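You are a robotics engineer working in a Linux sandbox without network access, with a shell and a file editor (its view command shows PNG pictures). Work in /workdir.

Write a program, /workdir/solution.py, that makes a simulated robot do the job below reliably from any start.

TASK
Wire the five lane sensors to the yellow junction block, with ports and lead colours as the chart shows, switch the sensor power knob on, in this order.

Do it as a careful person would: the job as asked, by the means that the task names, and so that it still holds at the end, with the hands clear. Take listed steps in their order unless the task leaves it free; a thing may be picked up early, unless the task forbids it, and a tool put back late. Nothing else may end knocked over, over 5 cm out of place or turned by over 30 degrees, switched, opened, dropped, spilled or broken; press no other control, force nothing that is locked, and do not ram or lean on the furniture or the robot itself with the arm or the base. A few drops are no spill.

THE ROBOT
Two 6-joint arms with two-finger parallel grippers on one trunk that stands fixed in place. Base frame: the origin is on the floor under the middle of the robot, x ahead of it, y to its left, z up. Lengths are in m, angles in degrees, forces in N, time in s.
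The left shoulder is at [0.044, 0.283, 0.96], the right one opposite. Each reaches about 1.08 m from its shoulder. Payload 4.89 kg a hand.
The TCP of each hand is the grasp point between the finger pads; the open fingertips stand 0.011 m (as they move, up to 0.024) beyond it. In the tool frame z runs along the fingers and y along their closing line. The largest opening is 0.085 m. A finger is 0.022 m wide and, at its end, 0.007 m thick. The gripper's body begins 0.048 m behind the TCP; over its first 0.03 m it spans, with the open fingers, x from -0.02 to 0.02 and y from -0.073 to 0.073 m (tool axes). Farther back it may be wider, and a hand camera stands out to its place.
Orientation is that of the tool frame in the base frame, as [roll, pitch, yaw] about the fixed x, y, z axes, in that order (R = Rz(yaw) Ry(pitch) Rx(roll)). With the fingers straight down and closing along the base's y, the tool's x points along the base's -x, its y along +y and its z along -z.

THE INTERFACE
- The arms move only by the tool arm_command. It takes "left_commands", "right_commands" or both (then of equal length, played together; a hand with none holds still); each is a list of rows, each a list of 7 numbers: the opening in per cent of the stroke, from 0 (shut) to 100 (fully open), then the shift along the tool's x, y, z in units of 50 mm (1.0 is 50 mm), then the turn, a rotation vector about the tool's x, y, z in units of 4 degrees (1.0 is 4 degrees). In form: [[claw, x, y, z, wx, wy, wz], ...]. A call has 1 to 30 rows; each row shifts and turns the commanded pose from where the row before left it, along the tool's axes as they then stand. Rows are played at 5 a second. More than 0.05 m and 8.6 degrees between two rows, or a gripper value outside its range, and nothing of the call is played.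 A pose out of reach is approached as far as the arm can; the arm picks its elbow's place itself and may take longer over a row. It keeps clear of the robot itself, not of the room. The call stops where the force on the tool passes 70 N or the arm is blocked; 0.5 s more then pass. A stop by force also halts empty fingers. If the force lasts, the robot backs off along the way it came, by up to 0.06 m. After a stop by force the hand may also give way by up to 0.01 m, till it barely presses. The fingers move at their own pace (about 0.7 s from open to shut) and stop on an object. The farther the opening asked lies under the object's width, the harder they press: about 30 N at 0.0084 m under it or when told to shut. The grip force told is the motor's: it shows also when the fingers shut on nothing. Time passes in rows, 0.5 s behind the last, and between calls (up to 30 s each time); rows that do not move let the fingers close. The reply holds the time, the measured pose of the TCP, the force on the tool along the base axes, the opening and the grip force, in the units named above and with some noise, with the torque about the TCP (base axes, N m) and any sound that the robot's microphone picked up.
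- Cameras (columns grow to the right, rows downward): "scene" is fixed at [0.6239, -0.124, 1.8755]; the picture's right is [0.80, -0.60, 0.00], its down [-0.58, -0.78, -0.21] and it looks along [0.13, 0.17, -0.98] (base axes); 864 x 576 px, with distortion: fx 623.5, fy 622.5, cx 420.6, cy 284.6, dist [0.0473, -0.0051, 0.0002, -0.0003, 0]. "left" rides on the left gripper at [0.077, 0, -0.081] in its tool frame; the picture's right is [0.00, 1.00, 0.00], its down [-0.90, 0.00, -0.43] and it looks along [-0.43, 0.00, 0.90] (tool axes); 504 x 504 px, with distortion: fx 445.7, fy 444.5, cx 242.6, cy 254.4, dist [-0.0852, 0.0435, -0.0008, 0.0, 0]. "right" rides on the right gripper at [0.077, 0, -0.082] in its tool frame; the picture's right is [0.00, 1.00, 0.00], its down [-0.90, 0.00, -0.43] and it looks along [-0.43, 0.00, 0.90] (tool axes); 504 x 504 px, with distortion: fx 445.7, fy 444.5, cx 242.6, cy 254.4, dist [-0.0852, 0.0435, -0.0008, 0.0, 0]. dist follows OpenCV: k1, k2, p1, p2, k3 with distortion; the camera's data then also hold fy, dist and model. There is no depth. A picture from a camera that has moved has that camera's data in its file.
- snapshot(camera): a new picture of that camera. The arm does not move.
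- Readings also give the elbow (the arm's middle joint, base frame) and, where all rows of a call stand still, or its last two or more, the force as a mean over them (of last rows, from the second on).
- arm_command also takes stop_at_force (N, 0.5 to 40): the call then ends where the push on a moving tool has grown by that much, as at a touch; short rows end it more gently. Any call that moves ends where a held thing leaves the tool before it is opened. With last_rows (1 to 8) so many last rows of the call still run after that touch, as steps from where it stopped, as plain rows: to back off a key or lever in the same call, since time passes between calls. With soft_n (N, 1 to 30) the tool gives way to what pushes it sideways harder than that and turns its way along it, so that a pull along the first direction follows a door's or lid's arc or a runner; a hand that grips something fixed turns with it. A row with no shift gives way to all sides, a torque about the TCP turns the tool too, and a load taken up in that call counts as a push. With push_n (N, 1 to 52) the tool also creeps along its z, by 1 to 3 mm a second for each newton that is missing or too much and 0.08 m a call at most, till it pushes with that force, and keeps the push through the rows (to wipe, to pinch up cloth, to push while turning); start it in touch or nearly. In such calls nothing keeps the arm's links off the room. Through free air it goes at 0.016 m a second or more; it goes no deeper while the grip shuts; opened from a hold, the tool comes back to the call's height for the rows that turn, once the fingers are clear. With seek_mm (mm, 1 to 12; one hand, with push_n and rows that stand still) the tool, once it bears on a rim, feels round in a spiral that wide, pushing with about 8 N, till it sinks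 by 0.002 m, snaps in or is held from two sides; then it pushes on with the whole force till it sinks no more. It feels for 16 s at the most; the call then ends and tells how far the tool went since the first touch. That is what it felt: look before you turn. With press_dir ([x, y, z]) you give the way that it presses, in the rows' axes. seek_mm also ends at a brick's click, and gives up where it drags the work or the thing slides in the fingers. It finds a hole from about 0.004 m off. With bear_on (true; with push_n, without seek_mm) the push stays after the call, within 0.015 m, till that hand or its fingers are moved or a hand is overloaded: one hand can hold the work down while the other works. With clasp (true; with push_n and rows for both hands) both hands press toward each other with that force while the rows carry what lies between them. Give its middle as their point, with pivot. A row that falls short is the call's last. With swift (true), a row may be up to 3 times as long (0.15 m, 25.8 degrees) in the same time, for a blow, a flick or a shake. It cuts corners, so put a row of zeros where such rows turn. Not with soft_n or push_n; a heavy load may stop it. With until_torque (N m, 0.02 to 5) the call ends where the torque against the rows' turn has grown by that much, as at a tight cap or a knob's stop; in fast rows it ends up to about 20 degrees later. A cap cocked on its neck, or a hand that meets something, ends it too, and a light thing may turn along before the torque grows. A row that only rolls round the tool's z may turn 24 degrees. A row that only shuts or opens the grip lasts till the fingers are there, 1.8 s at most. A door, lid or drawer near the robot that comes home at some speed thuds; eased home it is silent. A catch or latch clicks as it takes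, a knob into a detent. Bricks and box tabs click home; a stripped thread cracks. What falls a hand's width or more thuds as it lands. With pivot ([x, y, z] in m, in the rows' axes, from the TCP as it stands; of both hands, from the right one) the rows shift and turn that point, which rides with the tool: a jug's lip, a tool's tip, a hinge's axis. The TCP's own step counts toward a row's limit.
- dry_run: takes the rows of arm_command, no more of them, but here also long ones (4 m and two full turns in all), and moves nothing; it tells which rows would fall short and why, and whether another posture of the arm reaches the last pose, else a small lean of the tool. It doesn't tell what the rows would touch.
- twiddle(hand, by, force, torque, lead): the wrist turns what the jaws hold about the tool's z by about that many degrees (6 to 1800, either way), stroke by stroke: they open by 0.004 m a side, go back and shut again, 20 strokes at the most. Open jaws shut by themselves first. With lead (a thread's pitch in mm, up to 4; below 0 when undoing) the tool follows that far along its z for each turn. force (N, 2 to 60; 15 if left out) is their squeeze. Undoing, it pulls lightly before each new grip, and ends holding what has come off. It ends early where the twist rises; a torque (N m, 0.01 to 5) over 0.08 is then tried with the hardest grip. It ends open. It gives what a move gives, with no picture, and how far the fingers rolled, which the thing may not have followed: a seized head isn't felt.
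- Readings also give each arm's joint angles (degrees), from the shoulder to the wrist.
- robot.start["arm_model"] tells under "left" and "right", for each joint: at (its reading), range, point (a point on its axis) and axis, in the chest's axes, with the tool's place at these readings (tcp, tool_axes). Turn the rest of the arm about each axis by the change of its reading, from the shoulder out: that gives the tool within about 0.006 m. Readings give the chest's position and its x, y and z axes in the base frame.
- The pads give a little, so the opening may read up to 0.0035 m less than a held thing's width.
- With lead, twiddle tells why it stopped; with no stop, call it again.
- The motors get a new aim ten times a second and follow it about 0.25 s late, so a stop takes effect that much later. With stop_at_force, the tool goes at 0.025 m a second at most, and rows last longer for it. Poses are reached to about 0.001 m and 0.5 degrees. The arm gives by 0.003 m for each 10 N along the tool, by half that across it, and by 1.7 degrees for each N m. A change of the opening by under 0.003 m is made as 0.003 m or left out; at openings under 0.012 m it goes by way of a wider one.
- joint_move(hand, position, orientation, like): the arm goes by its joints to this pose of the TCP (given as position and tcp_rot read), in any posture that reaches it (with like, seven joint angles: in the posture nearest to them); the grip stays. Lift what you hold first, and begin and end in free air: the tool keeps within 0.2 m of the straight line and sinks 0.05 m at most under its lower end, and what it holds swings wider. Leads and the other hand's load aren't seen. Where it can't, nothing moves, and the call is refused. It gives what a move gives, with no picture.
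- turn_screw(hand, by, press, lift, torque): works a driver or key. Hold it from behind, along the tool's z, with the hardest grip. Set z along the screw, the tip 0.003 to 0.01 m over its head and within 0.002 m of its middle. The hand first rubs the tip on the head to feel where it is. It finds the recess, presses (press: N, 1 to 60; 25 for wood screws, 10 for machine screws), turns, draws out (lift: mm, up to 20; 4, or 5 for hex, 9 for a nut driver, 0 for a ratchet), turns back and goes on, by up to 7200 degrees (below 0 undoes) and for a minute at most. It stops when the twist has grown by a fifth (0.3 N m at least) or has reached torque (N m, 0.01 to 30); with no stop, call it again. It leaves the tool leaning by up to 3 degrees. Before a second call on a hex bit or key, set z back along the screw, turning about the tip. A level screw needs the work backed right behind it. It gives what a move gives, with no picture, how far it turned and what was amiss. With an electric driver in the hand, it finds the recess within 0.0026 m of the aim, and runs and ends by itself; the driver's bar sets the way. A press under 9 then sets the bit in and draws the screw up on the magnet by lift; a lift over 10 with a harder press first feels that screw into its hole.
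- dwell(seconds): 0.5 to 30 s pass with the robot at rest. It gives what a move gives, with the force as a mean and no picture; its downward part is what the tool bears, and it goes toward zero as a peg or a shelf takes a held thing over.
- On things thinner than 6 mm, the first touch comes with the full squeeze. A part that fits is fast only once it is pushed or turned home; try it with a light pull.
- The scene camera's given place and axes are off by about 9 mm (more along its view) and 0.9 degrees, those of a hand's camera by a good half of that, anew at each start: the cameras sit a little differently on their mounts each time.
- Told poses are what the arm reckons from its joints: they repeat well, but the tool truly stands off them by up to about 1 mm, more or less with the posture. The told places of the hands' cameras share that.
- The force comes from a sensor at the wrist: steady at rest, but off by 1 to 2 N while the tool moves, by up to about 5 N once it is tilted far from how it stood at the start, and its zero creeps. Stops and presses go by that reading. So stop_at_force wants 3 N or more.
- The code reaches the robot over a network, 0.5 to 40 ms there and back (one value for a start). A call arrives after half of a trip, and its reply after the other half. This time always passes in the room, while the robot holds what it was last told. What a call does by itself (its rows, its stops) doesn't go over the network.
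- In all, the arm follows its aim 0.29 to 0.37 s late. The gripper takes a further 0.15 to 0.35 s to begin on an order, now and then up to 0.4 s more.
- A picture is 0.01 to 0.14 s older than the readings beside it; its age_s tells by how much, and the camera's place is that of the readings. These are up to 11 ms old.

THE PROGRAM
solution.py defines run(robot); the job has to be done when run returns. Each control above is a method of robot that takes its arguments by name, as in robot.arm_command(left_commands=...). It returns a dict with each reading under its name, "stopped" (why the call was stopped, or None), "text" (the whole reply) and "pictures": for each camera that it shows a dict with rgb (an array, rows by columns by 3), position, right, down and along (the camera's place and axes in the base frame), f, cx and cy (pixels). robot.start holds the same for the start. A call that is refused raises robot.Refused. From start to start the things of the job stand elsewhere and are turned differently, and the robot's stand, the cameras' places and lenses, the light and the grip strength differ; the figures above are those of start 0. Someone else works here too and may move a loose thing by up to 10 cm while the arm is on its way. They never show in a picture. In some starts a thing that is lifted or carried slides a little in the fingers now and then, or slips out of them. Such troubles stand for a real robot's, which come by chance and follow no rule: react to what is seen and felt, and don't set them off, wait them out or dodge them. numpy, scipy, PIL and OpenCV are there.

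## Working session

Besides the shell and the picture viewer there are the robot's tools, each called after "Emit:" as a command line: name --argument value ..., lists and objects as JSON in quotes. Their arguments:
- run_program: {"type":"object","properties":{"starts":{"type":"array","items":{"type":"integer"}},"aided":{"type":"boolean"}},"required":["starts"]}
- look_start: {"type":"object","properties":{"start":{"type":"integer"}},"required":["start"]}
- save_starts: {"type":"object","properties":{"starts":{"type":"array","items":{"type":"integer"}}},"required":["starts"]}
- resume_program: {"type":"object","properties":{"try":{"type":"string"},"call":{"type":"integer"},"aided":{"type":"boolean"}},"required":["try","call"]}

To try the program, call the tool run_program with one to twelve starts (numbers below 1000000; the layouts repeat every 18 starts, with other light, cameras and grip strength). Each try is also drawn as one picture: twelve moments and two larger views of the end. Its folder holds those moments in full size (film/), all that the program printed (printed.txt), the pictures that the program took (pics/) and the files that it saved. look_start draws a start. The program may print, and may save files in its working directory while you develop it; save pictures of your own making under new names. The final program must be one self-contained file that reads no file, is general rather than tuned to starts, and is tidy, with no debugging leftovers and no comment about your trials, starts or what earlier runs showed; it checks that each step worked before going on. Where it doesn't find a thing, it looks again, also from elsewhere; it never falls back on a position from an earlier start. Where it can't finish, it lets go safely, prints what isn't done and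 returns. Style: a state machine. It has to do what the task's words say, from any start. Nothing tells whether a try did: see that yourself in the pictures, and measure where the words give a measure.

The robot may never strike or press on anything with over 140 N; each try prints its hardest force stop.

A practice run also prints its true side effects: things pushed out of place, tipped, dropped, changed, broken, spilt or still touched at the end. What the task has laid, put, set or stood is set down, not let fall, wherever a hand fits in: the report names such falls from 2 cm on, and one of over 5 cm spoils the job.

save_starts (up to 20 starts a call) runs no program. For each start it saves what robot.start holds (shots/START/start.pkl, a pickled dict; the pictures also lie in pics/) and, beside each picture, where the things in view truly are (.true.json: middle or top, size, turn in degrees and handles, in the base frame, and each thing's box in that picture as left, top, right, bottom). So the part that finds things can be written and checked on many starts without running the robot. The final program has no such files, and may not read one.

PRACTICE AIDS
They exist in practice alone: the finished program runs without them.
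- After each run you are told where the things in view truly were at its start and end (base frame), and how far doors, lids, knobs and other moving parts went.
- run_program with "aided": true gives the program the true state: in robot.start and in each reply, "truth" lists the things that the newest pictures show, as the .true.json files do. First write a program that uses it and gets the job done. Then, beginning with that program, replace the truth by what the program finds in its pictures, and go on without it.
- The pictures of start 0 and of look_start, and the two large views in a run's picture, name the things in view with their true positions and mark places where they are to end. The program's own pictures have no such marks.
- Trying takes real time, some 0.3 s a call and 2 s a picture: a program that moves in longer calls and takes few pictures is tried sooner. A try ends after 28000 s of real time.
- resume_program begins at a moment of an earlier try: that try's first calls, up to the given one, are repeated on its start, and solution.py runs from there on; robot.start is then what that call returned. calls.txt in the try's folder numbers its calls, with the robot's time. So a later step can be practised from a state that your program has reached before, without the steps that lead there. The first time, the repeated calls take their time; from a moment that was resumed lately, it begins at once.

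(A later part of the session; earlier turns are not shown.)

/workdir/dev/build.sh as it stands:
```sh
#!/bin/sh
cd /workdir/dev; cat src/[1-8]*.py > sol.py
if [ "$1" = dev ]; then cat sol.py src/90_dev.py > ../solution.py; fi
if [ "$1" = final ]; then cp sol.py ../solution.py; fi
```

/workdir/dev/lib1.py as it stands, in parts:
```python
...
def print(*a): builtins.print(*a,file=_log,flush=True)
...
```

```bash
cd /workdir && sed -n 1,310p dev/src/70_job.py
```

```text
# ---------------------------------------------------------------------------------- the job

class State(Enum):
    LOCATE = auto()
    READ_CHART = auto()
    SURVEY = auto()
    SEARCH = auto()
    CHOOSE = auto()
    EXAMINE = auto()
    PINCH = auto()
    CARRY = auto()
    INSERT = auto()
    INSPECT = auto()
    LAY_DOWN = auto()
    DRAW_CLEAR = auto()
    RESEAT = auto()
    VERIFY = auto()
    SWITCH_ON = auto()
    GIVE_UP = auto()
    PARK = auto()
    DONE = auto()


class Job:
    """The state machine. Each state is a method that returns the next state."""

    def __init__(self, robot):
        self.link = Link(robot)
        self.left, self.right = Arm(self.link, "left"), Arm(self.link, "right")
        self.bench = None
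        self.ends = []
        self.seated, self.reseated = set(), set()
        self.loose = {}
        self.sights = []
        self.tries = Counter()
        self.hindered = Counter()
        self.dead_ends = defaultdict(list)
        self.vain_searches = 0
        self.end = self.around = self.hand = self.held = None
        self.powered = False
        self.trouble = None

    def run(self, state=State.LOCATE):
        while state is not State.DONE:
            self.tries[state] += 1
            try:
                state = getattr(self, state.name.lower())()
            except self.link.robot.Refused as refusal:
                self.trouble = f"the robot refused a call: {refusal}"
                state = {State.GIVE_UP: State.PARK, State.PARK: State.DONE}.get(state, State.GIVE_UP)
        self.report()

    def report(self):
        if self.trouble:
            print(f"Stopped: {self.trouble}.")
        if not self.ends:
            print("Not done: no lead is plugged in.")
        for end in self.ends:
            if end not in self.seated:
                print(f"Not done: {end}.")
        print("All five sensors are wired and the power is on." if self.powered else "Not done: the power is not on.")

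    def fail(self, trouble):
        self.trouble = trouble
        return State.GIVE_UP

    # ------------------------------------------------------------------------------ shared moves

    @property
    def arm(self):
        return self.end.arm

    @property
    def open_ends(self):
        return [end for end in self.ends if end not in self.seated]

    @property
    def hardest_grip(self):
        """The greatest cost of a pinch that is worth trying; it grows while drawing clear fails."""
        return HARDEST_GRIP * (1 + len(self.dead_ends[self.end]))

    def far_end(self, end):
        return next(other for other in self.ends if other.colour == end.colour and other is not end)

    def other_plugs(self, end):
        return [other.seated for other in self.seated] + [plug for other, plug in self.loose.items() if other is not end]

    def travel(self, arm, pose):
        """Take an empty hand to a pose, crossing over above the fixtures."""
        def lifted(low):
            return low.shifted(max(self.bench.height + TRAVEL_HEIGHT - low.point[2], 0.0) * UP)
        return arm.go(lifted(arm.pose), lifted(pose), pose)

    def back_off(self, arm, distance):
        arm.go(arm.pose.shifted(-distance * arm.pose.axes[:, 2]), step=0.015)

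    def let_go(self, arm):
        arm.grip(max(arm.gap, 0.004) + 0.009)
        self.back_off(arm, 0.055)

    def stand_by(self, arm):
        """Take a hand to where it is out of the way and overlooks its half of the leads."""
        fixture, aside = (self.bench.rail, 0.13) if arm is self.left else (self.bench.block, -0.14)
        arm.opening = arm.opening if arm.pose.point[2] < self.bench.height + 0.04 else STROKE
        return self.travel(arm, Pose(fixture.to_base(np.array([-0.25, aside, 0.39])), fixture.yaw))

    def view(self, arm, target, distance, **attitude):
        """Look at a point, if the arm can get there without touching anything; else None."""
        pose = Pose.looking_at(target, distance, **attitude)
        points = pose.to_base(hand_points(arm.opening))
        clear = self.bench.distance(points).min() > 0.015 and points[:, 2].min() > self.bench.height + 0.06
        if clear and arm.reaches(pose) and self.travel(arm, pose):
            return arm.look(self.bench)
        return None

    def view_down(self, arm, target, yaw):
        """Look at a point from as steeply above it as the arm can; None if it can't at all."""
        tilts = sorted(itertools.product((-5.0, 6.0, 18.0, 30.0), (0.0, 12.0, -12.0, 25.0, -25.0)),
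                       key=lambda tilt: np.hypot(tilt[0] + 5.0, tilt[1]))
        for facing, (lean, roll) in itertools.product((float(np.clip(yaw, -135.0, 135.0)), self.bench.block.yaw), tilts):
            sight = self.view(arm, target, 0.24, yaw=facing, lean=lean, roll=roll, above_middle=14.0)
            if sight is not None:
                return sight
        return None

    # ------------------------------------------------------------------------------ getting to know the bench

    def first_views(self):
        yield View(self.link.picture("scene"))
        for arm in (self.right, self.left):
            yield View(arm.picture()).hide_fingers(arm.pose, arm.gap)

    def locate(self):
        """Find the block and the sensor rail, and calibrate each hand's camera on one of them."""
        if self.tries[State.LOCATE] > 3:
            return self.fail("the junction block and the sensors weren't both found")
        for block in itertools.chain.from_iterable(map(block_candidates, self.first_views())):
            rail = Fixture(DIGITS, 0.065, RAIL_BOXES, block.middle + 0.36 * block.axes[:, 1], block.yaw)
            self.bench = Bench(block, rail)
            self.stand_by(self.left)
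            block = self.measure(self.right, block, (0.0, 0.05, -0.05))
            if block is None:
                continue
            self.bench = Bench(block, replace(rail, middle=block.middle + 0.36 * block.axes[:, 1], yaw=block.yaw))
            self.stand_by(self.right)
            rail = self.measure(self.left, self.bench.rail, (0.0, 0.08, -0.06, 0.16, 0.24))
            if rail is not None:
                self.bench = Bench(block, rail)
                return State.READ_CHART
        for arm, side in ((self.left, 1.0), (self.right, -1.0)):
            arm.go(replace(arm.pose.shifted([-0.04, 0.08 * side, 0.04]), lean=10.0 * self.tries[State.LOCATE]))
        return State.LOCATE

    def measure(self, arm, guess, offsets):
        """The fixture placed by its rings, seen from several sides, or None."""
        for offset in offsets:
            moved = replace(guess, middle=guess.middle + offset * guess.axes[:, 1])
            self.travel(arm, Pose.looking_at(moved.middle, 0.32, moved.yaw, 15.0))
            pictures = [arm.picture()]
            fixture = match_rings(View(pictures[0]), moved)
            if fixture is None:
                continue
            for yaw, lean, distance, aside in ((35, 30, 0.2, 0.0), (0, 40, 0.18, 0.07), (-35, 30, 0.2, 0.0), (0, 10, 0.21, -0.07)):
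                arm.go(Pose.looking_at(fixture.middle + aside * fixture.axes[:, 1], distance, fixture.yaw + yaw, lean))
                pictures.append(arm.picture())
            mount = np.zeros(6)
            for _ in range(2):
                sightings = [sight_rings(View(picture, mount), fixture) for picture in pictures]
                fixture, mount, error = adjust(fixture, [seen for seen in sightings if len(seen[1])], mount)
            if error < 0.6 and sum(len(seen[1]) > 1 for seen in sightings) >= 4:
                arm.mount = mount
                return fixture
        return None

    def chart_pictures(self):
        self.stand_by(self.left)
        yield self.link.picture("scene")
        block = self.bench.block
        for arm, aside, yaw in ((self.right, 0.1, 0.0), (self.left, 0.25, 0.0), (self.right, -0.05, 0.0),
                                (self.left, 0.2, -25.0), (self.right, 0.15, 25.0), (self.left, 0.4, 0.0)):
            target = block.to_base(np.array([0.25, aside, 0.15]))
            self.travel(arm, Pose.looking_at(target, 0.55, block.yaw + yaw, 30.0, above_middle=5.0))
            yield arm.picture()
            self.stand_by(arm)

    def read_chart(self):
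        for picture in self.chart_pictures():
            chart = read_chart(picture["rgb"])
            if chart:
                for colour, (sensor, port) in chart.items():
                    self.ends += [End(colour, self.bench.rail, sensor, self.left), End(colour, self.bench.block, port, self.right)]
                return State.SURVEY
        return self.fail("the chart couldn't be read")

    # ------------------------------------------------------------------------------ finding the next plug

    def survey(self):
        """Overlook the bench with both hands and note where the loose plugs lie."""
        if self.link.take_sound("pop"):
            self.reseated.clear()
            return State.VERIFY
        if not self.open_ends:
            return State.VERIFY
        if self.tries[State.SURVEY] > 45:
            return self.fail("too many tries were needed")
        for arm in (self.left, self.right):
            if arm.pose.point[2] < self.bench.height + 0.37 or arm.pose.lean > 5.0:
                self.stand_by(arm)
        self.sights = [arm.look(self.bench) for arm in (self.left, self.right)]
        if self.tries[State.SURVEY] == 1:
            depths = [depth for depth in map(bench_depth, self.sights) if depth]
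            self.bench = replace(self.bench, depth=min(depths, default=self.bench.depth))
        self.note_plugs()
        return State.CHOOSE if self.sure_of_a_plug() else State.SEARCH

    def sure_of_a_plug(self):
        return any(plug.score > SURE_SCORE for plug in self.loose.values())

    def loose_plugs(self, sight, colour):
        seated = [end.seated.at(along) - sight.origin for end in self.seated if end.colour == colour
                  for along in (NUT_BACK, BODY_BACK, RELIEF_BACK)]
        return [plug for plug in find_plugs(sight, colour)
                if all(np.linalg.norm(np.cross(point, unit(plug.middle - sight.origin))) > 0.01 for point in seated)]

    def note_plugs(self):
        """Give each open end the loose plug of its colour that suits it best."""
        self.loose = {}
        for colour in COLOURS:
            ends, plugs = [end for end in self.open_ends if end.colour == colour], []
            found = [plug for sight in self.sights if ends for plug in self.loose_plugs(sight, colour)]
            for plug in sorted(found, key=lambda plug: -plug.score):
                if len(plugs) < len(ends) and all(np.linalg.norm(plug.middle - other.middle) > 0.04 for other in plugs):
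                    plugs.append(plug)
            if plugs:
                ways = [[np.sum((plug.middle - end.fixture.middle) ** 2) for plug in plugs] for end in ends]
                self.loose.update((ends[row], plugs[column]) for row, column in zip(*linear_sum_assignment(ways)))

    def search(self):
        """Look for missing plugs from nearer and from other sides."""
        for arm in dict.fromkeys(end.arm for end in self.open_ends):
            fixture, outwards = (self.bench.rail, 1.0) if arm is self.left else (self.bench.block, -1.0)
            for depth, aside, lean in ((0.08, 0.1, -10), (0.08, -0.12, -10), (0.2, 0.3, 0), (0.3, 0.1, 25), (0.3, -0.15, 25), (0.0, 0.3, 0)):
                target = fixture.to_base(np.array([-depth, outwards * aside, 0.0]))
                sight = self.view(arm, target, 0.33, yaw=fixture.yaw, lean=lean, above_middle=5.0)
                if sight is not None:
                    self.sights.append(sight)
                    self.note_plugs()
                    if self.sure_of_a_plug():
                        self.stand_by(arm)
                        return State.CHOOSE
            self.stand_by(arm)
        if self.loose:
            return State.CHOOSE
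        self.vain_searches += 1
        return State.VERIFY if self.vain_searches < 3 else self.fail("a plug wasn't found")

    def spills(self, end):
        """Whether the lead may be pushed over the bench's edge unless its other end goes in first."""
        other = self.far_end(end)
        if other not in self.loose:
            return False
        room, other_room = end.room(self.loose[other], self.bench), other.room(self.loose[end], self.bench)
        depth = np.mean([self.bench.in_front(self.loose[either].middle) for either in (end, other)])
        return depth > self.bench.depth / 2 and room < min(LEAD_LENGTH - 0.02, other_room - 0.06)

    def choose(self):
        """Take the plug that is easiest to grip and whose lead will be least in the way. The ports are
        filled from between the fixtures outwards, so that the leads don't wind round each other."""
        middle = (self.bench.block.middle + self.bench.rail.middle) / 2
        outer = {end: np.linalg.norm(end.seated.front - middle) for end in self.loose}

        def cost(end):
            effort, pose = plan_pinch(end, Surroundings(self.loose[end], self.sights, self.other_plugs(end)))
            covered = sum(end.covers(plug) for other, plug in self.loose.items() if other is not end)
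            passed = sum(other.arm is end.arm and outer[other] < outer[end] for other in self.loose)
            setbacks = self.hindered[end] + len(self.dead_ends[end]) + 2.0 * (self.loose[end].score < SURE_SCORE)
            if pose is None:
                return 15.0 * outer[end] + 1.5 * setbacks - 4.0
            return (15.0 * outer[end] + 2.0 * passed + 6.0 * covered + 12.0 * self.spills(end)
                    + min(effort, 15.0) / 5.0 + 3.0 * setbacks)

        self.end = min(self.loose, key=cost)
        self.tries[self.end] += 1
        return State.EXAMINE if self.tries[self.end] <= 12 else self.fail(f"{self.end} didn't succeed")

    def examine(self):
        """Look closely at the chosen plug and at what lies around it, and settle on a grip."""
        arm, end = self.arm, self.end
        plug, above = self.look_from_above(self.loose[end])
        if plug is None:
            self.hindered[end] += 1
            return State.SURVEY
        sights = [above]
        self.around = Surroundings(plug, sights, self.other_plugs(end))
        cost, self.hand = plan_pinch(end, self.around)
        if self.hand is not None and self.around.crowding(self.hand, PLUG_OPENING + 0.008):
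            for roll in (38.0, -38.0):
                sight = self.view(arm, plug.middle, 0.22, yaw=arm.pose.yaw, lean=0.0, roll=roll, above_middle=10.0)
                sights += [sight] if sight else []
            plug = raise_plug(plug, above, sights) if len(sights) > 1 else plug
            self.around = Surroundings(plug, sights, self.other_plugs(end))
            cost, self.hand = plan_pinch(end, self.around)
        if cost < self.hardest_grip and self.hindered[end] < 4:
            return State.PINCH
        self.hindered[end] += 1
        return State.DRAW_CLEAR if self.hindered[end] > 1 or self.hand is None or len(self.loose) == 1 else State.SURVEY

    def look_from_above(self, plug):
        """The plug as a close look shows it, and that sight; the look follows a plug that has moved."""
        arm = self.arm
```

```bash
cd /workdir && sed -n 310,600p dev/src/70_job.py; cat dev/ed.py; cat dev/src/90_dev.py
```

```text
        arm = self.arm
        arm.opening = 0.06
        for _ in range(3):
            sight = self.view_down(arm, plug.middle, plug.yaw)
            found = self.loose_plugs(sight, plug.colour) if sight else []
            if not found:
                break
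            expected, plug = plug, max(found, key=lambda seen: seen.score - 2.0 * np.linalg.norm(seen.middle - plug.middle))
            if np.linalg.norm(plug.middle - expected.middle) < 0.035:
                self.loose[self.end] = plug
                return plug, sight
        return None, None

    # ------------------------------------------------------------------------------ plugging it in

    def hover(self, pose, opening):
        self.arm.opening = opening
        return self.travel(self.arm, pose.shifted(-HOVER * pose.axes[:, 2]))

    def descend(self, pose):
        """Lower the open fingers to the pose; tell whether they got down."""
        self.arm.go(pose.shifted(-0.008 * pose.axes[:, 2]), step=0.005, guard=4.0, tolerance=0.0015)
        if np.linalg.norm(self.arm.pose.point - pose.point) < 0.011:
            self.arm.go(pose, step=0.003, guard=4.0)
        return np.linalg.norm(self.arm.pose.point - pose.point) < 0.0018

    def pinch(self):
        """Check the plug once more from just above it, then grip it."""
        arm, end = self.arm, self.end
        self.hover(self.hand, PLUG_OPENING)
        sights = [*self.around.sights, arm.look(self.bench)]
        plug = raise_plug(self.around.plug, sights[0], sights)
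        if min(plug.score, fit_plug(plug, sights[-1:], FIXED).score) < LEAST_SCORE:
            self.hindered[end] += 1
            return State.SURVEY
        self.around = Surroundings(plug, sights, self.other_plugs(end))
        cost, self.hand = plan_pinch(end, self.around)
        if cost >= self.hardest_grip:
            self.hindered[end] += 1
            return State.SURVEY
        arm.go(self.hand.shifted(-HOVER * self.hand.axes[:, 2]), step=0.02)
        down = self.descend(self.hand)
        held = in_hand(plug, arm.pose)
        if down or grip_of(held)[1] > 0.001:
            arm.grip(0.0)
            if self.holds_plug():
                held.front[1] = held.axis[1] = 0.0
                self.held = held
                return State.CARRY if self.firmly_held() else State.LAY_DOWN
        self.hindered[end] += 2
        arm.grip(PLUG_OPENING)
        self.back_off(arm, HOVER)
        return State.SURVEY

    def holds_plug(self):
        return 0.012 < self.arm.gap < 0.0162

    def firmly_held(self):
        """Whether the plug sits deep and straight enough between the pads to be pushed home."""
        along, depth, lean = grip_of(self.held)
        return depth > 0.0014 and -0.031 < along < -0.0145 and -6.0 < lean < 35.0

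    def carrying_poses(self, goal):
        """From here to the goal: away from the fixtures, up, and across above the seated leads. The
        plug is turned last, so that it doesn't push the slack of its lead towards the bench's edge."""
        start = self.arm.pose

        def carried(pose, share):
            turned = replace(start.towards(goal, share), point=pose.point)
            middle = in_base(self.held, pose).middle
            outwards = max(CARRY_DISTANCE - self.bench.in_front(middle), 0.0) * self.bench.outwards
            return turned.shifted(outwards + (self.bench.height + CARRY_HEIGHT - middle[2]) * UP)

        share = next((share for share in (0.0, 0.25, 0.5, 0.75) if self.arm.reaches(carried(goal, share))), 1.0)
        return [start.shifted(-0.012 * start.axes[:, 2]), carried(start, 0.0), carried(goal, share), carried(goal, 1.0)]

    def carry(self):
        seating = self.end.seating_pose(self.held)
        if seating is None:
            return State.LAY_DOWN
        arrived = self.arm.go(*self.carrying_poses(seating), step=0.005, guard=6.0)
        if not self.holds_plug():
            return self.release()
        if arrived:
            return State.INSERT
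        self.hindered[self.end] += 1
        return State.LAY_DOWN

    def release(self):
        self.held = None
        self.let_go(self.arm)
        return State.SURVEY

    def push_home(self):
        """Push the held plug into its port: feel for the hole if the tip bears on the rim, and rock
        the plug if it sticks. Tell whether it snapped in."""
        arm, seated = self.arm, self.end.seated
        self.link.take_sound("snap")
        arm.push(seated.axis, 8.0)
        if (seated.front - in_base(self.held, arm.pose).front) @ seated.axis > TIP_END - 0.0012:
            arm.push(seated.axis, 10.0, seek_mm=6.0)
        snapped = self.link.take_sound("snap")
        for way in ("straight", "rocking", "seeking", "rocking"):
            if snapped or not self.holds_plug():
                break
            pivot = (seated.front - arm.pose.tcp) @ arm.pose.axes
            options = {"straight": {}, "seeking": {"seek_mm": 4.0}, "rocking": {"rows": ROCKING, "pivot": pivot.tolist()}}
            arm.push(seated.axis, PUSH, **options[way])
            snapped = self.link.take_sound("snap")
        if self.holds_plug():
            arm.push(seated.axis, 2.0, STILL * 2)
        return snapped

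    def insert(self):
        """Set the tip before the port and push the plug home; a plug that has sagged is tried higher."""
        arm, inwards = self.arm, self.end.seated.axis
        seating = self.end.seating_pose(self.held)
        for rise in (0.0, 0.005):
            before = seating.shifted(rise * UP - (TIP_END + 0.005) * inwards)
            arm.go(before.shifted(0.012 * UP - 0.008 * inwards), before, step=0.005, guard=6.0, tolerance=0.0015)
            if self.holds_plug() and np.linalg.norm(arm.pose.point - before.point) < 0.005 and self.push_home():
                self.release()
                return State.INSPECT
            if self.holds_plug():
                arm.go(arm.pose.shifted(-0.015 * inwards), self.carrying_poses(seating)[-1], step=0.005, guard=15.0)
            if not self.holds_plug():
                self.release()
                return State.INSPECT
        self.hindered[self.end] += 1
        return State.LAY_DOWN

    def standing_out(self, end, sight):
        """How far the plug stands out of its port, or None if the sight doesn't show it there."""
        plug = fit_plug(replace(end.seated, front=end.seated.at(-0.002)), [sight], SOCKETED)
        return float((end.seated.front - plug.front) @ end.seated.axis) if plug.score > 0.4 else None

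    def look_at_port(self, end):
        """The least that the plug stands out in looks from several sides, or None if none shows it."""
        distances = []
        for lean, roll in ((0.0, 0.0), (14.0, 0.0), (0.0, 18.0), (0.0, -18.0), (12.0, 25.0), (12.0, -25.0)):
            sight = self.view(end.arm, end.seated.middle, 0.24, yaw=end.fixture.yaw, lean=lean, roll=roll, above_middle=12.0)
            distance = self.standing_out(end, sight) if sight else None
            if distance is not None:
                distances.append(distance)
                if distance < HOME or len(distances) == 3:
                    break
        return min(distances, default=None)

    def hangs_loose(self, end):
        """Look at the port and note whether the end is seated; tell whether it wants another push."""
        distance = self.look_at_port(end)
        self.seated.discard(end)
        if distance is not None and (distance < HOME or end in self.reseated):
            self.seated.add(end)
        return distance is not None and end not in self.seated

    def inspect(self):
        self.arm.opening = 0.06
        if self.hangs_loose(self.end):
            return State.RESEAT
        self.hindered[self.end] = 0
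        return State.SURVEY

    def reseat(self):
        """Grip a plug that doesn't look home, draw it back a little and snap it in anew."""
        arm, end = self.arm, self.end
        self.tries[end] += 1
        if self.tries[end] > 12:
            return self.fail(f"{end} doesn't go home")
        plug = fit_plug(end.seated, [arm.look(self.bench)], SOCKETED)
        hand = Pose(np.zeros(3), end.fixture.yaw, 12.0)
        self.held = in_hand(plug, hand.shifted(plug.at(-0.0215) + 0.005 * hand.axes[:, 2]))
        pose = end.seating_pose(self.held).shifted(plug.front - end.seated.front)
        self.hover(pose, PLUG_OPENING + 0.003)
        if self.descend(pose):
            arm.grip(0.0)
            if self.holds_plug():
                arm.go(arm.pose.shifted(-0.005 * end.seated.axis), step=0.002)
                self.link.take_sound("pop")
                if self.push_home():
                    self.reseated.add(end)
        self.release()
        return State.INSPECT

    # ------------------------------------------------------------------------------ making room

    def clear_spot(self, plug, hand):
        end, far_end = self.end, self.far_end(self.end)
        anchor = (far_end.seated if far_end in self.seated else plug).at(RELIEF_BACK)
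        around = Surroundings(plug, self.sights, self.other_plugs(end))
        waiting = [other for other in self.ends if other is not end]
        return plan_clearing(end, around, hand, waiting, anchor, self.dead_ends[end])

    def lay_down(self):
        """Put the held plug on a clear spot near where it lay, to take it anew."""
        arm, bench = self.arm, self.bench
        pitch = np.degrees(np.arcsin(in_base(self.held, self.hand).axis[2]))
        level = replace(self.hand, lean=self.hand.lean - pitch, roll=0.0)
        low = level.shifted((bench.height + BODY_RADIUS - in_base(self.held, level).middle[2]) * UP)
        goal = self.clear_spot(in_base(self.held, low), low) or low
        if arm.go(*self.carrying_poses(goal), step=0.005, guard=6.0):
            arm.go(goal.shifted(0.001 * UP), step=0.005, guard=4.0)
        elif self.holds_plug():
            arm.go(replace(arm.pose, point=bench.on_top(arm.pose.point, 0.005)), step=0.005, guard=4.0)
        return self.release()

    def draw_clear(self):
        """Take a plug that the fingers can't get beside by its shoulders, and draw it to a clear spot."""
        arm, end, plug = self.arm, self.end, self.around.plug
        self.hindered[end] = min(self.hindered[end], 2)
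        self.dead_ends[end].append(np.zeros(3))
        _, hand = plan_shoulder_grip(arm, self.around)
        if hand is None:
            return State.SURVEY
        self.hover(hand, SHOULDER_OPENING)
        self.descend(hand)
        if np.linalg.norm(arm.pose.point - hand.point) < 0.006:
            for squeeze in (0.005, 0.009):
                arm.grip(-BODY_BACK - squeeze)
            hand = arm.pose
            goal = self.clear_spot(plug, hand)
            if goal and abs(arm.gap + BODY_BACK) < 0.003:
                self.dead_ends[end][-1] = unit(goal.point - hand.point)
                goal = goal.shifted((self.bench.height + BODY_RADIUS - plug.middle[2]) * UP)
                lift = DRAW_HEIGHT * UP
                if arm.go(hand.shifted(lift), goal.shifted(lift), goal.shifted(0.002 * UP), step=0.005, guard=5.0):
                    self.hindered[end] = 0
                    self.dead_ends[end].pop()
        return self.release()

    # ------------------------------------------------------------------------------ finishing

    def verify(self):
        """See that every plug that was put in is still home."""
        if self.tries[State.VERIFY] > 12:
            return self.fail("the plugs don't stay in")
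        for arm in (self.left, self.right):
            self.stand_by(self.right if arm is self.left else self.left)
            for end in sorted((end for end in self.ends if end in self.seated and end.arm is arm), key=lambda end: end.name):
                if self.hangs_loose(end):
                    self.end = end
                    return State.RESEAT
        return State.SURVEY if self.open_ends else State.SWITCH_ON

    def switch_on(self):
        """Turn the knob till its mark points to ON."""
        arm, bench = self.right, self.bench
        arm.opening = 0.06
        sight = self.view(arm, bench.knob, 0.2, yaw=bench.block.yaw + 20.0, lean=15.0, above_middle=5.0)
        pointer = knob_pointer(sight, bench) if sight else None
        clicked = self.link.take_sound("click")
        if clicked if pointer is None else abs(pointer) < (20.0 if clicked else 4.0):
            self.powered = True
            return State.PARK
        if self.tries[State.SWITCH_ON] > 4:
            return self.fail("the knob didn't go to ON")
        start = 90.0 if pointer is None or pointer > 75.0 else pointer
        for lean in (25.0, 30.0, 35.0, 40.0):
            point = bench.knob - (0.015 - (lean - 25.0) / 10000.0) * UP
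            poses = [Pose(point, bench.block.yaw + angle, lean) for angle in (start, -2.0)]
            if all(arm.reaches(pose, 0.005) for pose in poses):
                break
        arm.opening = 0.03
        self.travel(arm, poses[0].shifted(0.04 * UP))
        if arm.go(poses[0], step=0.005, guard=5.0, tolerance=0.0015):
            arm.grip(0.0)
            if 0.008 < arm.gap < 0.016:
                arm.go(poses[1], step=0.002)
        arm.grip(0.03)
        arm.go(arm.pose.shifted(0.04 * UP), step=0.015)
        return State.SWITCH_ON

    def give_up(self):
        if self.held is not None:
            self.lay_down()
        return State.PARK

    def park(self):
        for arm in (self.left, self.right):
            if self.bench is not None:
                self.stand_by(arm)
        return State.DONE


def run(robot):
    Job(robot).run()
def sub(f,a,b):
    s=open(f).read(); assert s.count(a)==1,(f,a,s.count(a)); open(f,'w').write(s.replace(a,b))
def between(f,a,b,new):
    s=open(f).read(); i=s.index(a); j=s.index(b,i); open(f,'w').write(s[:i]+new+s[j:])
B,V,C,S,A,PL,J,D=['/workdir/dev/src/'+n for n in ('10_base.py','20_view.py','30_chart.py','40_sight.py','50_arm.py','60_plan.py','70_job.py','90_dev.py')]


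# ---- development hooks
import pickle as _pk, builtins as _bi, time as _tm, traceback as _tb
np.set_printoptions(suppress=True, precision=1, linewidth=200)
_log = open('log.txt', 'w'); _G = {'n': 0, 'job': None, 'state': '', 'truth': None}
def _L(*a): _bi.print(f"{_G['job'].link.readings['clock']:.0f}", *[str(x).replace('np.float64', '') for x in a], file=_log, flush=True)
def _ps(p): return 'None' if p is None else f"({(p.point*1000).round(1)} y{p.yaw:.0f} l{p.lean:.0f} r{p.roll:.0f})"
def _pl(p): return 'None' if p is None else f"<{p.colour} {(p.at(-0.0175)*1000).round(1)} y{p.yaw:.0f} p{np.degrees(np.arcsin(np.clip(p.axis[2],-1,1))):.0f} s{p.score:.2f}>"
def _wrap(o, n, after):
    f = getattr(o, n) if not isinstance(o, dict) else o[n]
    def g(*a, **k):
        r = f(*a, **k); after(r, *a, **k); return r
    if isinstance(o, dict): o[n] = g
    else: setattr(o, n, g)
def _st(n):
    f = getattr(Job, n)
    def g(self):
        _G['job'] = self; _G['state'] = n
        _L('==', n.upper(), f"{self.end.colour} {self.end.name} h{self.hindered[self.end]}" if self.end and n not in ('survey', 'choose', 'verify', 'switch_on', 'park', 'search') else '', f"call {_G.get('calls',0)}")
        return f(self)
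    setattr(Job, n, g)
for _s in State:
    if _s is not State.DONE: _st(_s.name.lower())
def _cmd(r, self, **k):
    _G['calls'] = _G.get('calls', 0) + 1
    side = 'left' if 'left_commands' in k else 'right'; arm = getattr(_G['job'], side)
    h = self.readings.pop('heard', None)
    if r or h or 'push_n' in k: _L('    !', side, k.get('push_n', ''), 'seek' if 'seek_mm' in k else 'rock' if 'pivot' in k else '', _ps(arm.pose), 'F', arm.reading('wrist_force'), 'gap', arm.gap, h, (r or '')[:110])
Link_command = Link.command
_wrap(Link, 'command', _cmd)
def _pic(self, camera):
    rep = self.robot.snapshot(camera=camera); pic = rep['pictures'][camera]; _G['n'] += 1; _G['calls'] = _G.get('calls', 0) + 1
    j = _G['job']; arm = getattr(j, camera, None); name = f"p{_G['n']:03d}_{_G['state']}_{camera}"
    d = {'pic': pic, 'truth': rep.get('truth'), 'seated': [(e.colour, e.name) for e in j.seated]}
    if arm: d.update(mount=arm.mount, pose=(arm.pose.point, arm.pose.yaw, arm.pose.lean, arm.pose.roll), gap=arm.gap)
    if j.bench: d['bench'] = (j.bench.block.middle, j.bench.block.yaw, j.bench.rail.middle, j.bench.rail.yaw, j.bench.depth)
    ok, d['jpg'] = cv2.imencode('.png', pic['rgb']); d['pic'] = {k: v for k, v in pic.items() if k != 'rgb'}
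    _pk.dump(d, open(name + '.pkl', 'wb')); _G['truth'] = rep.get('truth'); _G['last'] = name
    _L('    pic', name)
    return pic
Link.picture = _pic
def _tr(p):
    T = [np.array(t['centre']) for t in (_G['truth'] or []) if p is not None and t['name'] == p.colour + ' plug']
    return '' if not T else f"err {min(((p.at(-0.0175)-t)*1000 for t in T), key=np.linalg.norm).round(1)}"
_wrap(Arm, 'go', lambda r, s, *p, **k: None if r else _L('    go failed', s.side, _ps(s.pose), '->', _ps(p[-1]), k))
_wrap(Arm, 'grip', lambda r, s, o: _L('    grip', round(o, 4), 'gap', s.gap, 'f', s.reading('grasp_force'), s.reading('wrist_force')) if o == 0 or abs(o-0.0235)<1e-6 else None)
_wrap(Job, 'measure', lambda r, s, arm, *a: _L('  measured', None if r is None else ((r.middle*1000).round(1), round(r.yaw, 2)), np.degrees(arm.mount[:3]), arm.mount[3:]*1000))
_wrap(Job, 'note_plugs', lambda r, s: _L('  loose', f"depth {s.bench.depth:.3f}", [f"{e.name}:{e.colour[:3]} {(p.middle[:2]*1000).round().astype(int)} y{p.yaw:.0f} s{p.score:.2f}" for e, p in s.loose.items()], 'MISSING' if len(s.loose) < len(s.open_ends) else '', [e.name for e in s.open_ends if e not in s.loose]))
_wrap(Job, 'look_from_above', lambda r, s, p: _L('  above', _pl(r[0]), _tr(r[0])))
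_wrap(Job, 'spills', lambda r, s, e: _L('    spills', e.name) if r else None)
_wrap(Job, 'descend', lambda r, s, p: _L('  descend', r, (s.arm.pose.point-p.point)*1000, s.arm.reading('wrist_force')))
_wrap(Job, 'standing_out', lambda r, s, e, v: _L('  out', e.colour, e.name, None if r is None else round(r*1000, 1)))
def _hl(h): return f"along {-h.front@h.axis*1000:.1f} depth {-h.at(-h.front@h.axis)[2]*1000:.1f} y {h.at(-.02)[1]*1000:.1f} lean {np.degrees(np.arctan2(h.axis[2],-h.axis[0])):.0f}"
_ins = Job.insert
def _insert(self):
    self.arm.picture(); _L('  hold gap', self.arm.gap, _hl(self.held), _tr(in_base(self.held, self.arm.pose)), [t['tilt'] for t in (_G['truth'] or []) if t['name'] == self.end.colour + ' plug' and np.linalg.norm(np.array(t['centre']) - self.arm.pose.point) < 0.05])
    return _ins(self)
Job.insert = _insert
_wrap(globals(), 'fit_plug', lambda r, *a: _G.__setitem__('fit', r))
_wrap(globals(), 'raise_plug', lambda r, *a: _L('  raised', _pl(r), _tr(r)))
_wrap(globals(), 'plan_pinch', lambda r, e, a: _L('  pinch plan' if _G['state'] != 'choose' else '    option', e.name, round(r[0], 1), _ps(r[1]), '' if r[1] is None else _hl(in_hand(a.plug, r[1])) + f" crowd {a.crowding(r[1], PLUG_OPENING)}") if _G['state'] != 'choose' or r[0] > 3 else None)
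_wrap(globals(), 'plan_shoulder_grip', lambda r, arm, a: _L('  shoulder plan', round(r[0], 1), _ps(r[1])))
_wrap(globals(), 'plan_clearing', lambda r, e, a, h, *x: _L('  clearing', _ps(h), '->', _ps(r)))
_wrap(globals(), 'knob_pointer', lambda r, *a: _L('  pointer', r))
_wrap(globals(), 'read_chart', lambda r, *a: _L('  chart', r))
def _resume(robot):
    import glob
    folder, upto = open('/workdir/dev/resume.txt').read().split()
    s = _pk.load(open('/workdir/shots/0/start.pkl', 'rb')); robot.start = {k: s[k] for k in ('arm_model', 'chest position', 'chest axes')} | robot.dwell(seconds=0.5)
    j = Job(robot); _G['job'] = j
    for f in sorted(glob.glob(f'/workdir/runs/{folder}/p*.pkl')):
        if int(f.split('/')[-1][1:4]) > int(upto): break
        d = _pk.load(open(f, 'rb'))
        if 'mount' in d: getattr(j, f[:-4].split('_')[-1]).mount = d['mount']
    bm, by, rm, ry, dep = d['bench']
    j.bench = Bench(Fixture(LETTERS, 0.048, BLOCK_BOXES, bm, by), Fixture(DIGITS, 0.065, RAIL_BOXES, rm, ry), dep)
    for c, (a, b) in {'red': '1C', 'yellow': '2E', 'grey': '3A', 'blue': '4F', 'green': '5B'}.items():
        j.ends += [End(c, j.bench.rail, a, j.left), End(c, j.bench.block, b, j.right)]
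    j.seated = {e for e in j.ends if (e.colour, e.name) in d['seated']}; j.tries[State.SURVEY] = 1
    j.run(State.SURVEY)
def run(robot):
    try: Job(robot).run() if robot.start.get('clock') == 0 else _resume(robot)
    except Exception:
        _log.write(_tb.format_exc()); _log.flush(); raise
    _L('END', f"cpu {_tm.process_time():.0f}")
```

```bash
cd /workdir && sh dev/build.sh && awk 'length>120{print FILENAME": "FNR": "length}' dev/src/[1-7]*.py | wc -l; awk 'length>120{print FILENAME": "FNR": "length}' dev/src/[1-7]*.py; python - <<'E'
import ast,re
s=open('dev/sol.py').read(); t=ast.parse(s)
names=set()
for n in ast.walk(t):
    if isinstance(n,(ast.FunctionDef,ast.ClassDef)): names.add(n.name)
    if isinstance(n,ast.Name) and isinstance(n.ctx,ast.Store): names.add(n.id)
    if isinstance(n,ast.alias): names.add(n.asname or n.name)
    if isinstance(n,ast.Attribute) and isinstance(n.ctx,ast.Store): names.add(n.attr)
    if isinstance(n,ast.arg): names.add(n.arg)
print([n for n in sorted(names) if len(re.findall(r'\b'+n+r'\b',s))<2])
for f in ast.walk(t):
    if isinstance(f,ast.FunctionDef):
        st={n.id for n in ast.walk(f) if isinstance(n,ast.Name) and isinstance(n.ctx,ast.Store)}|{a.arg for a in f.args.args}
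        ld={n.id for n in ast.walk(f) if isinstance(n,ast.Name) and isinstance(n.ctx,ast.Load)}
        u=st-ld-{'_','self'}
        if u: print(f.name,u)
E
grep -h " out " runs/01[89]_*/log.txt | awk '{print ($NF=="None")?"None":($NF<2.5?"home":"out")}' | sort | uniq -c; grep -c "== RESEAT" runs/01[89]_*/log.txt | grep -v ":0"
```

```text
18
dev/src/20_view.py: 191: 123
dev/src/40_sight.py: 100: 121
dev/src/40_sight.py: 152: 127
dev/src/40_sight.py: 183: 128
dev/src/40_sight.py: 184: 130
dev/src/40_sight.py: 210: 123
dev/src/50_arm.py: 71: 122
dev/src/60_plan.py: 66: 130
dev/src/60_plan.py: 79: 129
dev/src/70_job.py: 86: 121
dev/src/70_job.py: 120: 121
dev/src/70_job.py: 163: 131
dev/src/70_job.py: 191: 131
dev/src/70_job.py: 242: 141
dev/src/70_job.py: 317: 124
dev/src/70_job.py: 416: 122
dev/src/70_job.py: 450: 125
dev/src/70_job.py: 548: 125
['__str__', 'carry', 'choose', 'draw_clear', 'examine', 'give_up', 'insert', 'inspect', 'locate', 'park', 'reseat', 'search', 'survey', 'switch_on', 'verify']
    480 home
```

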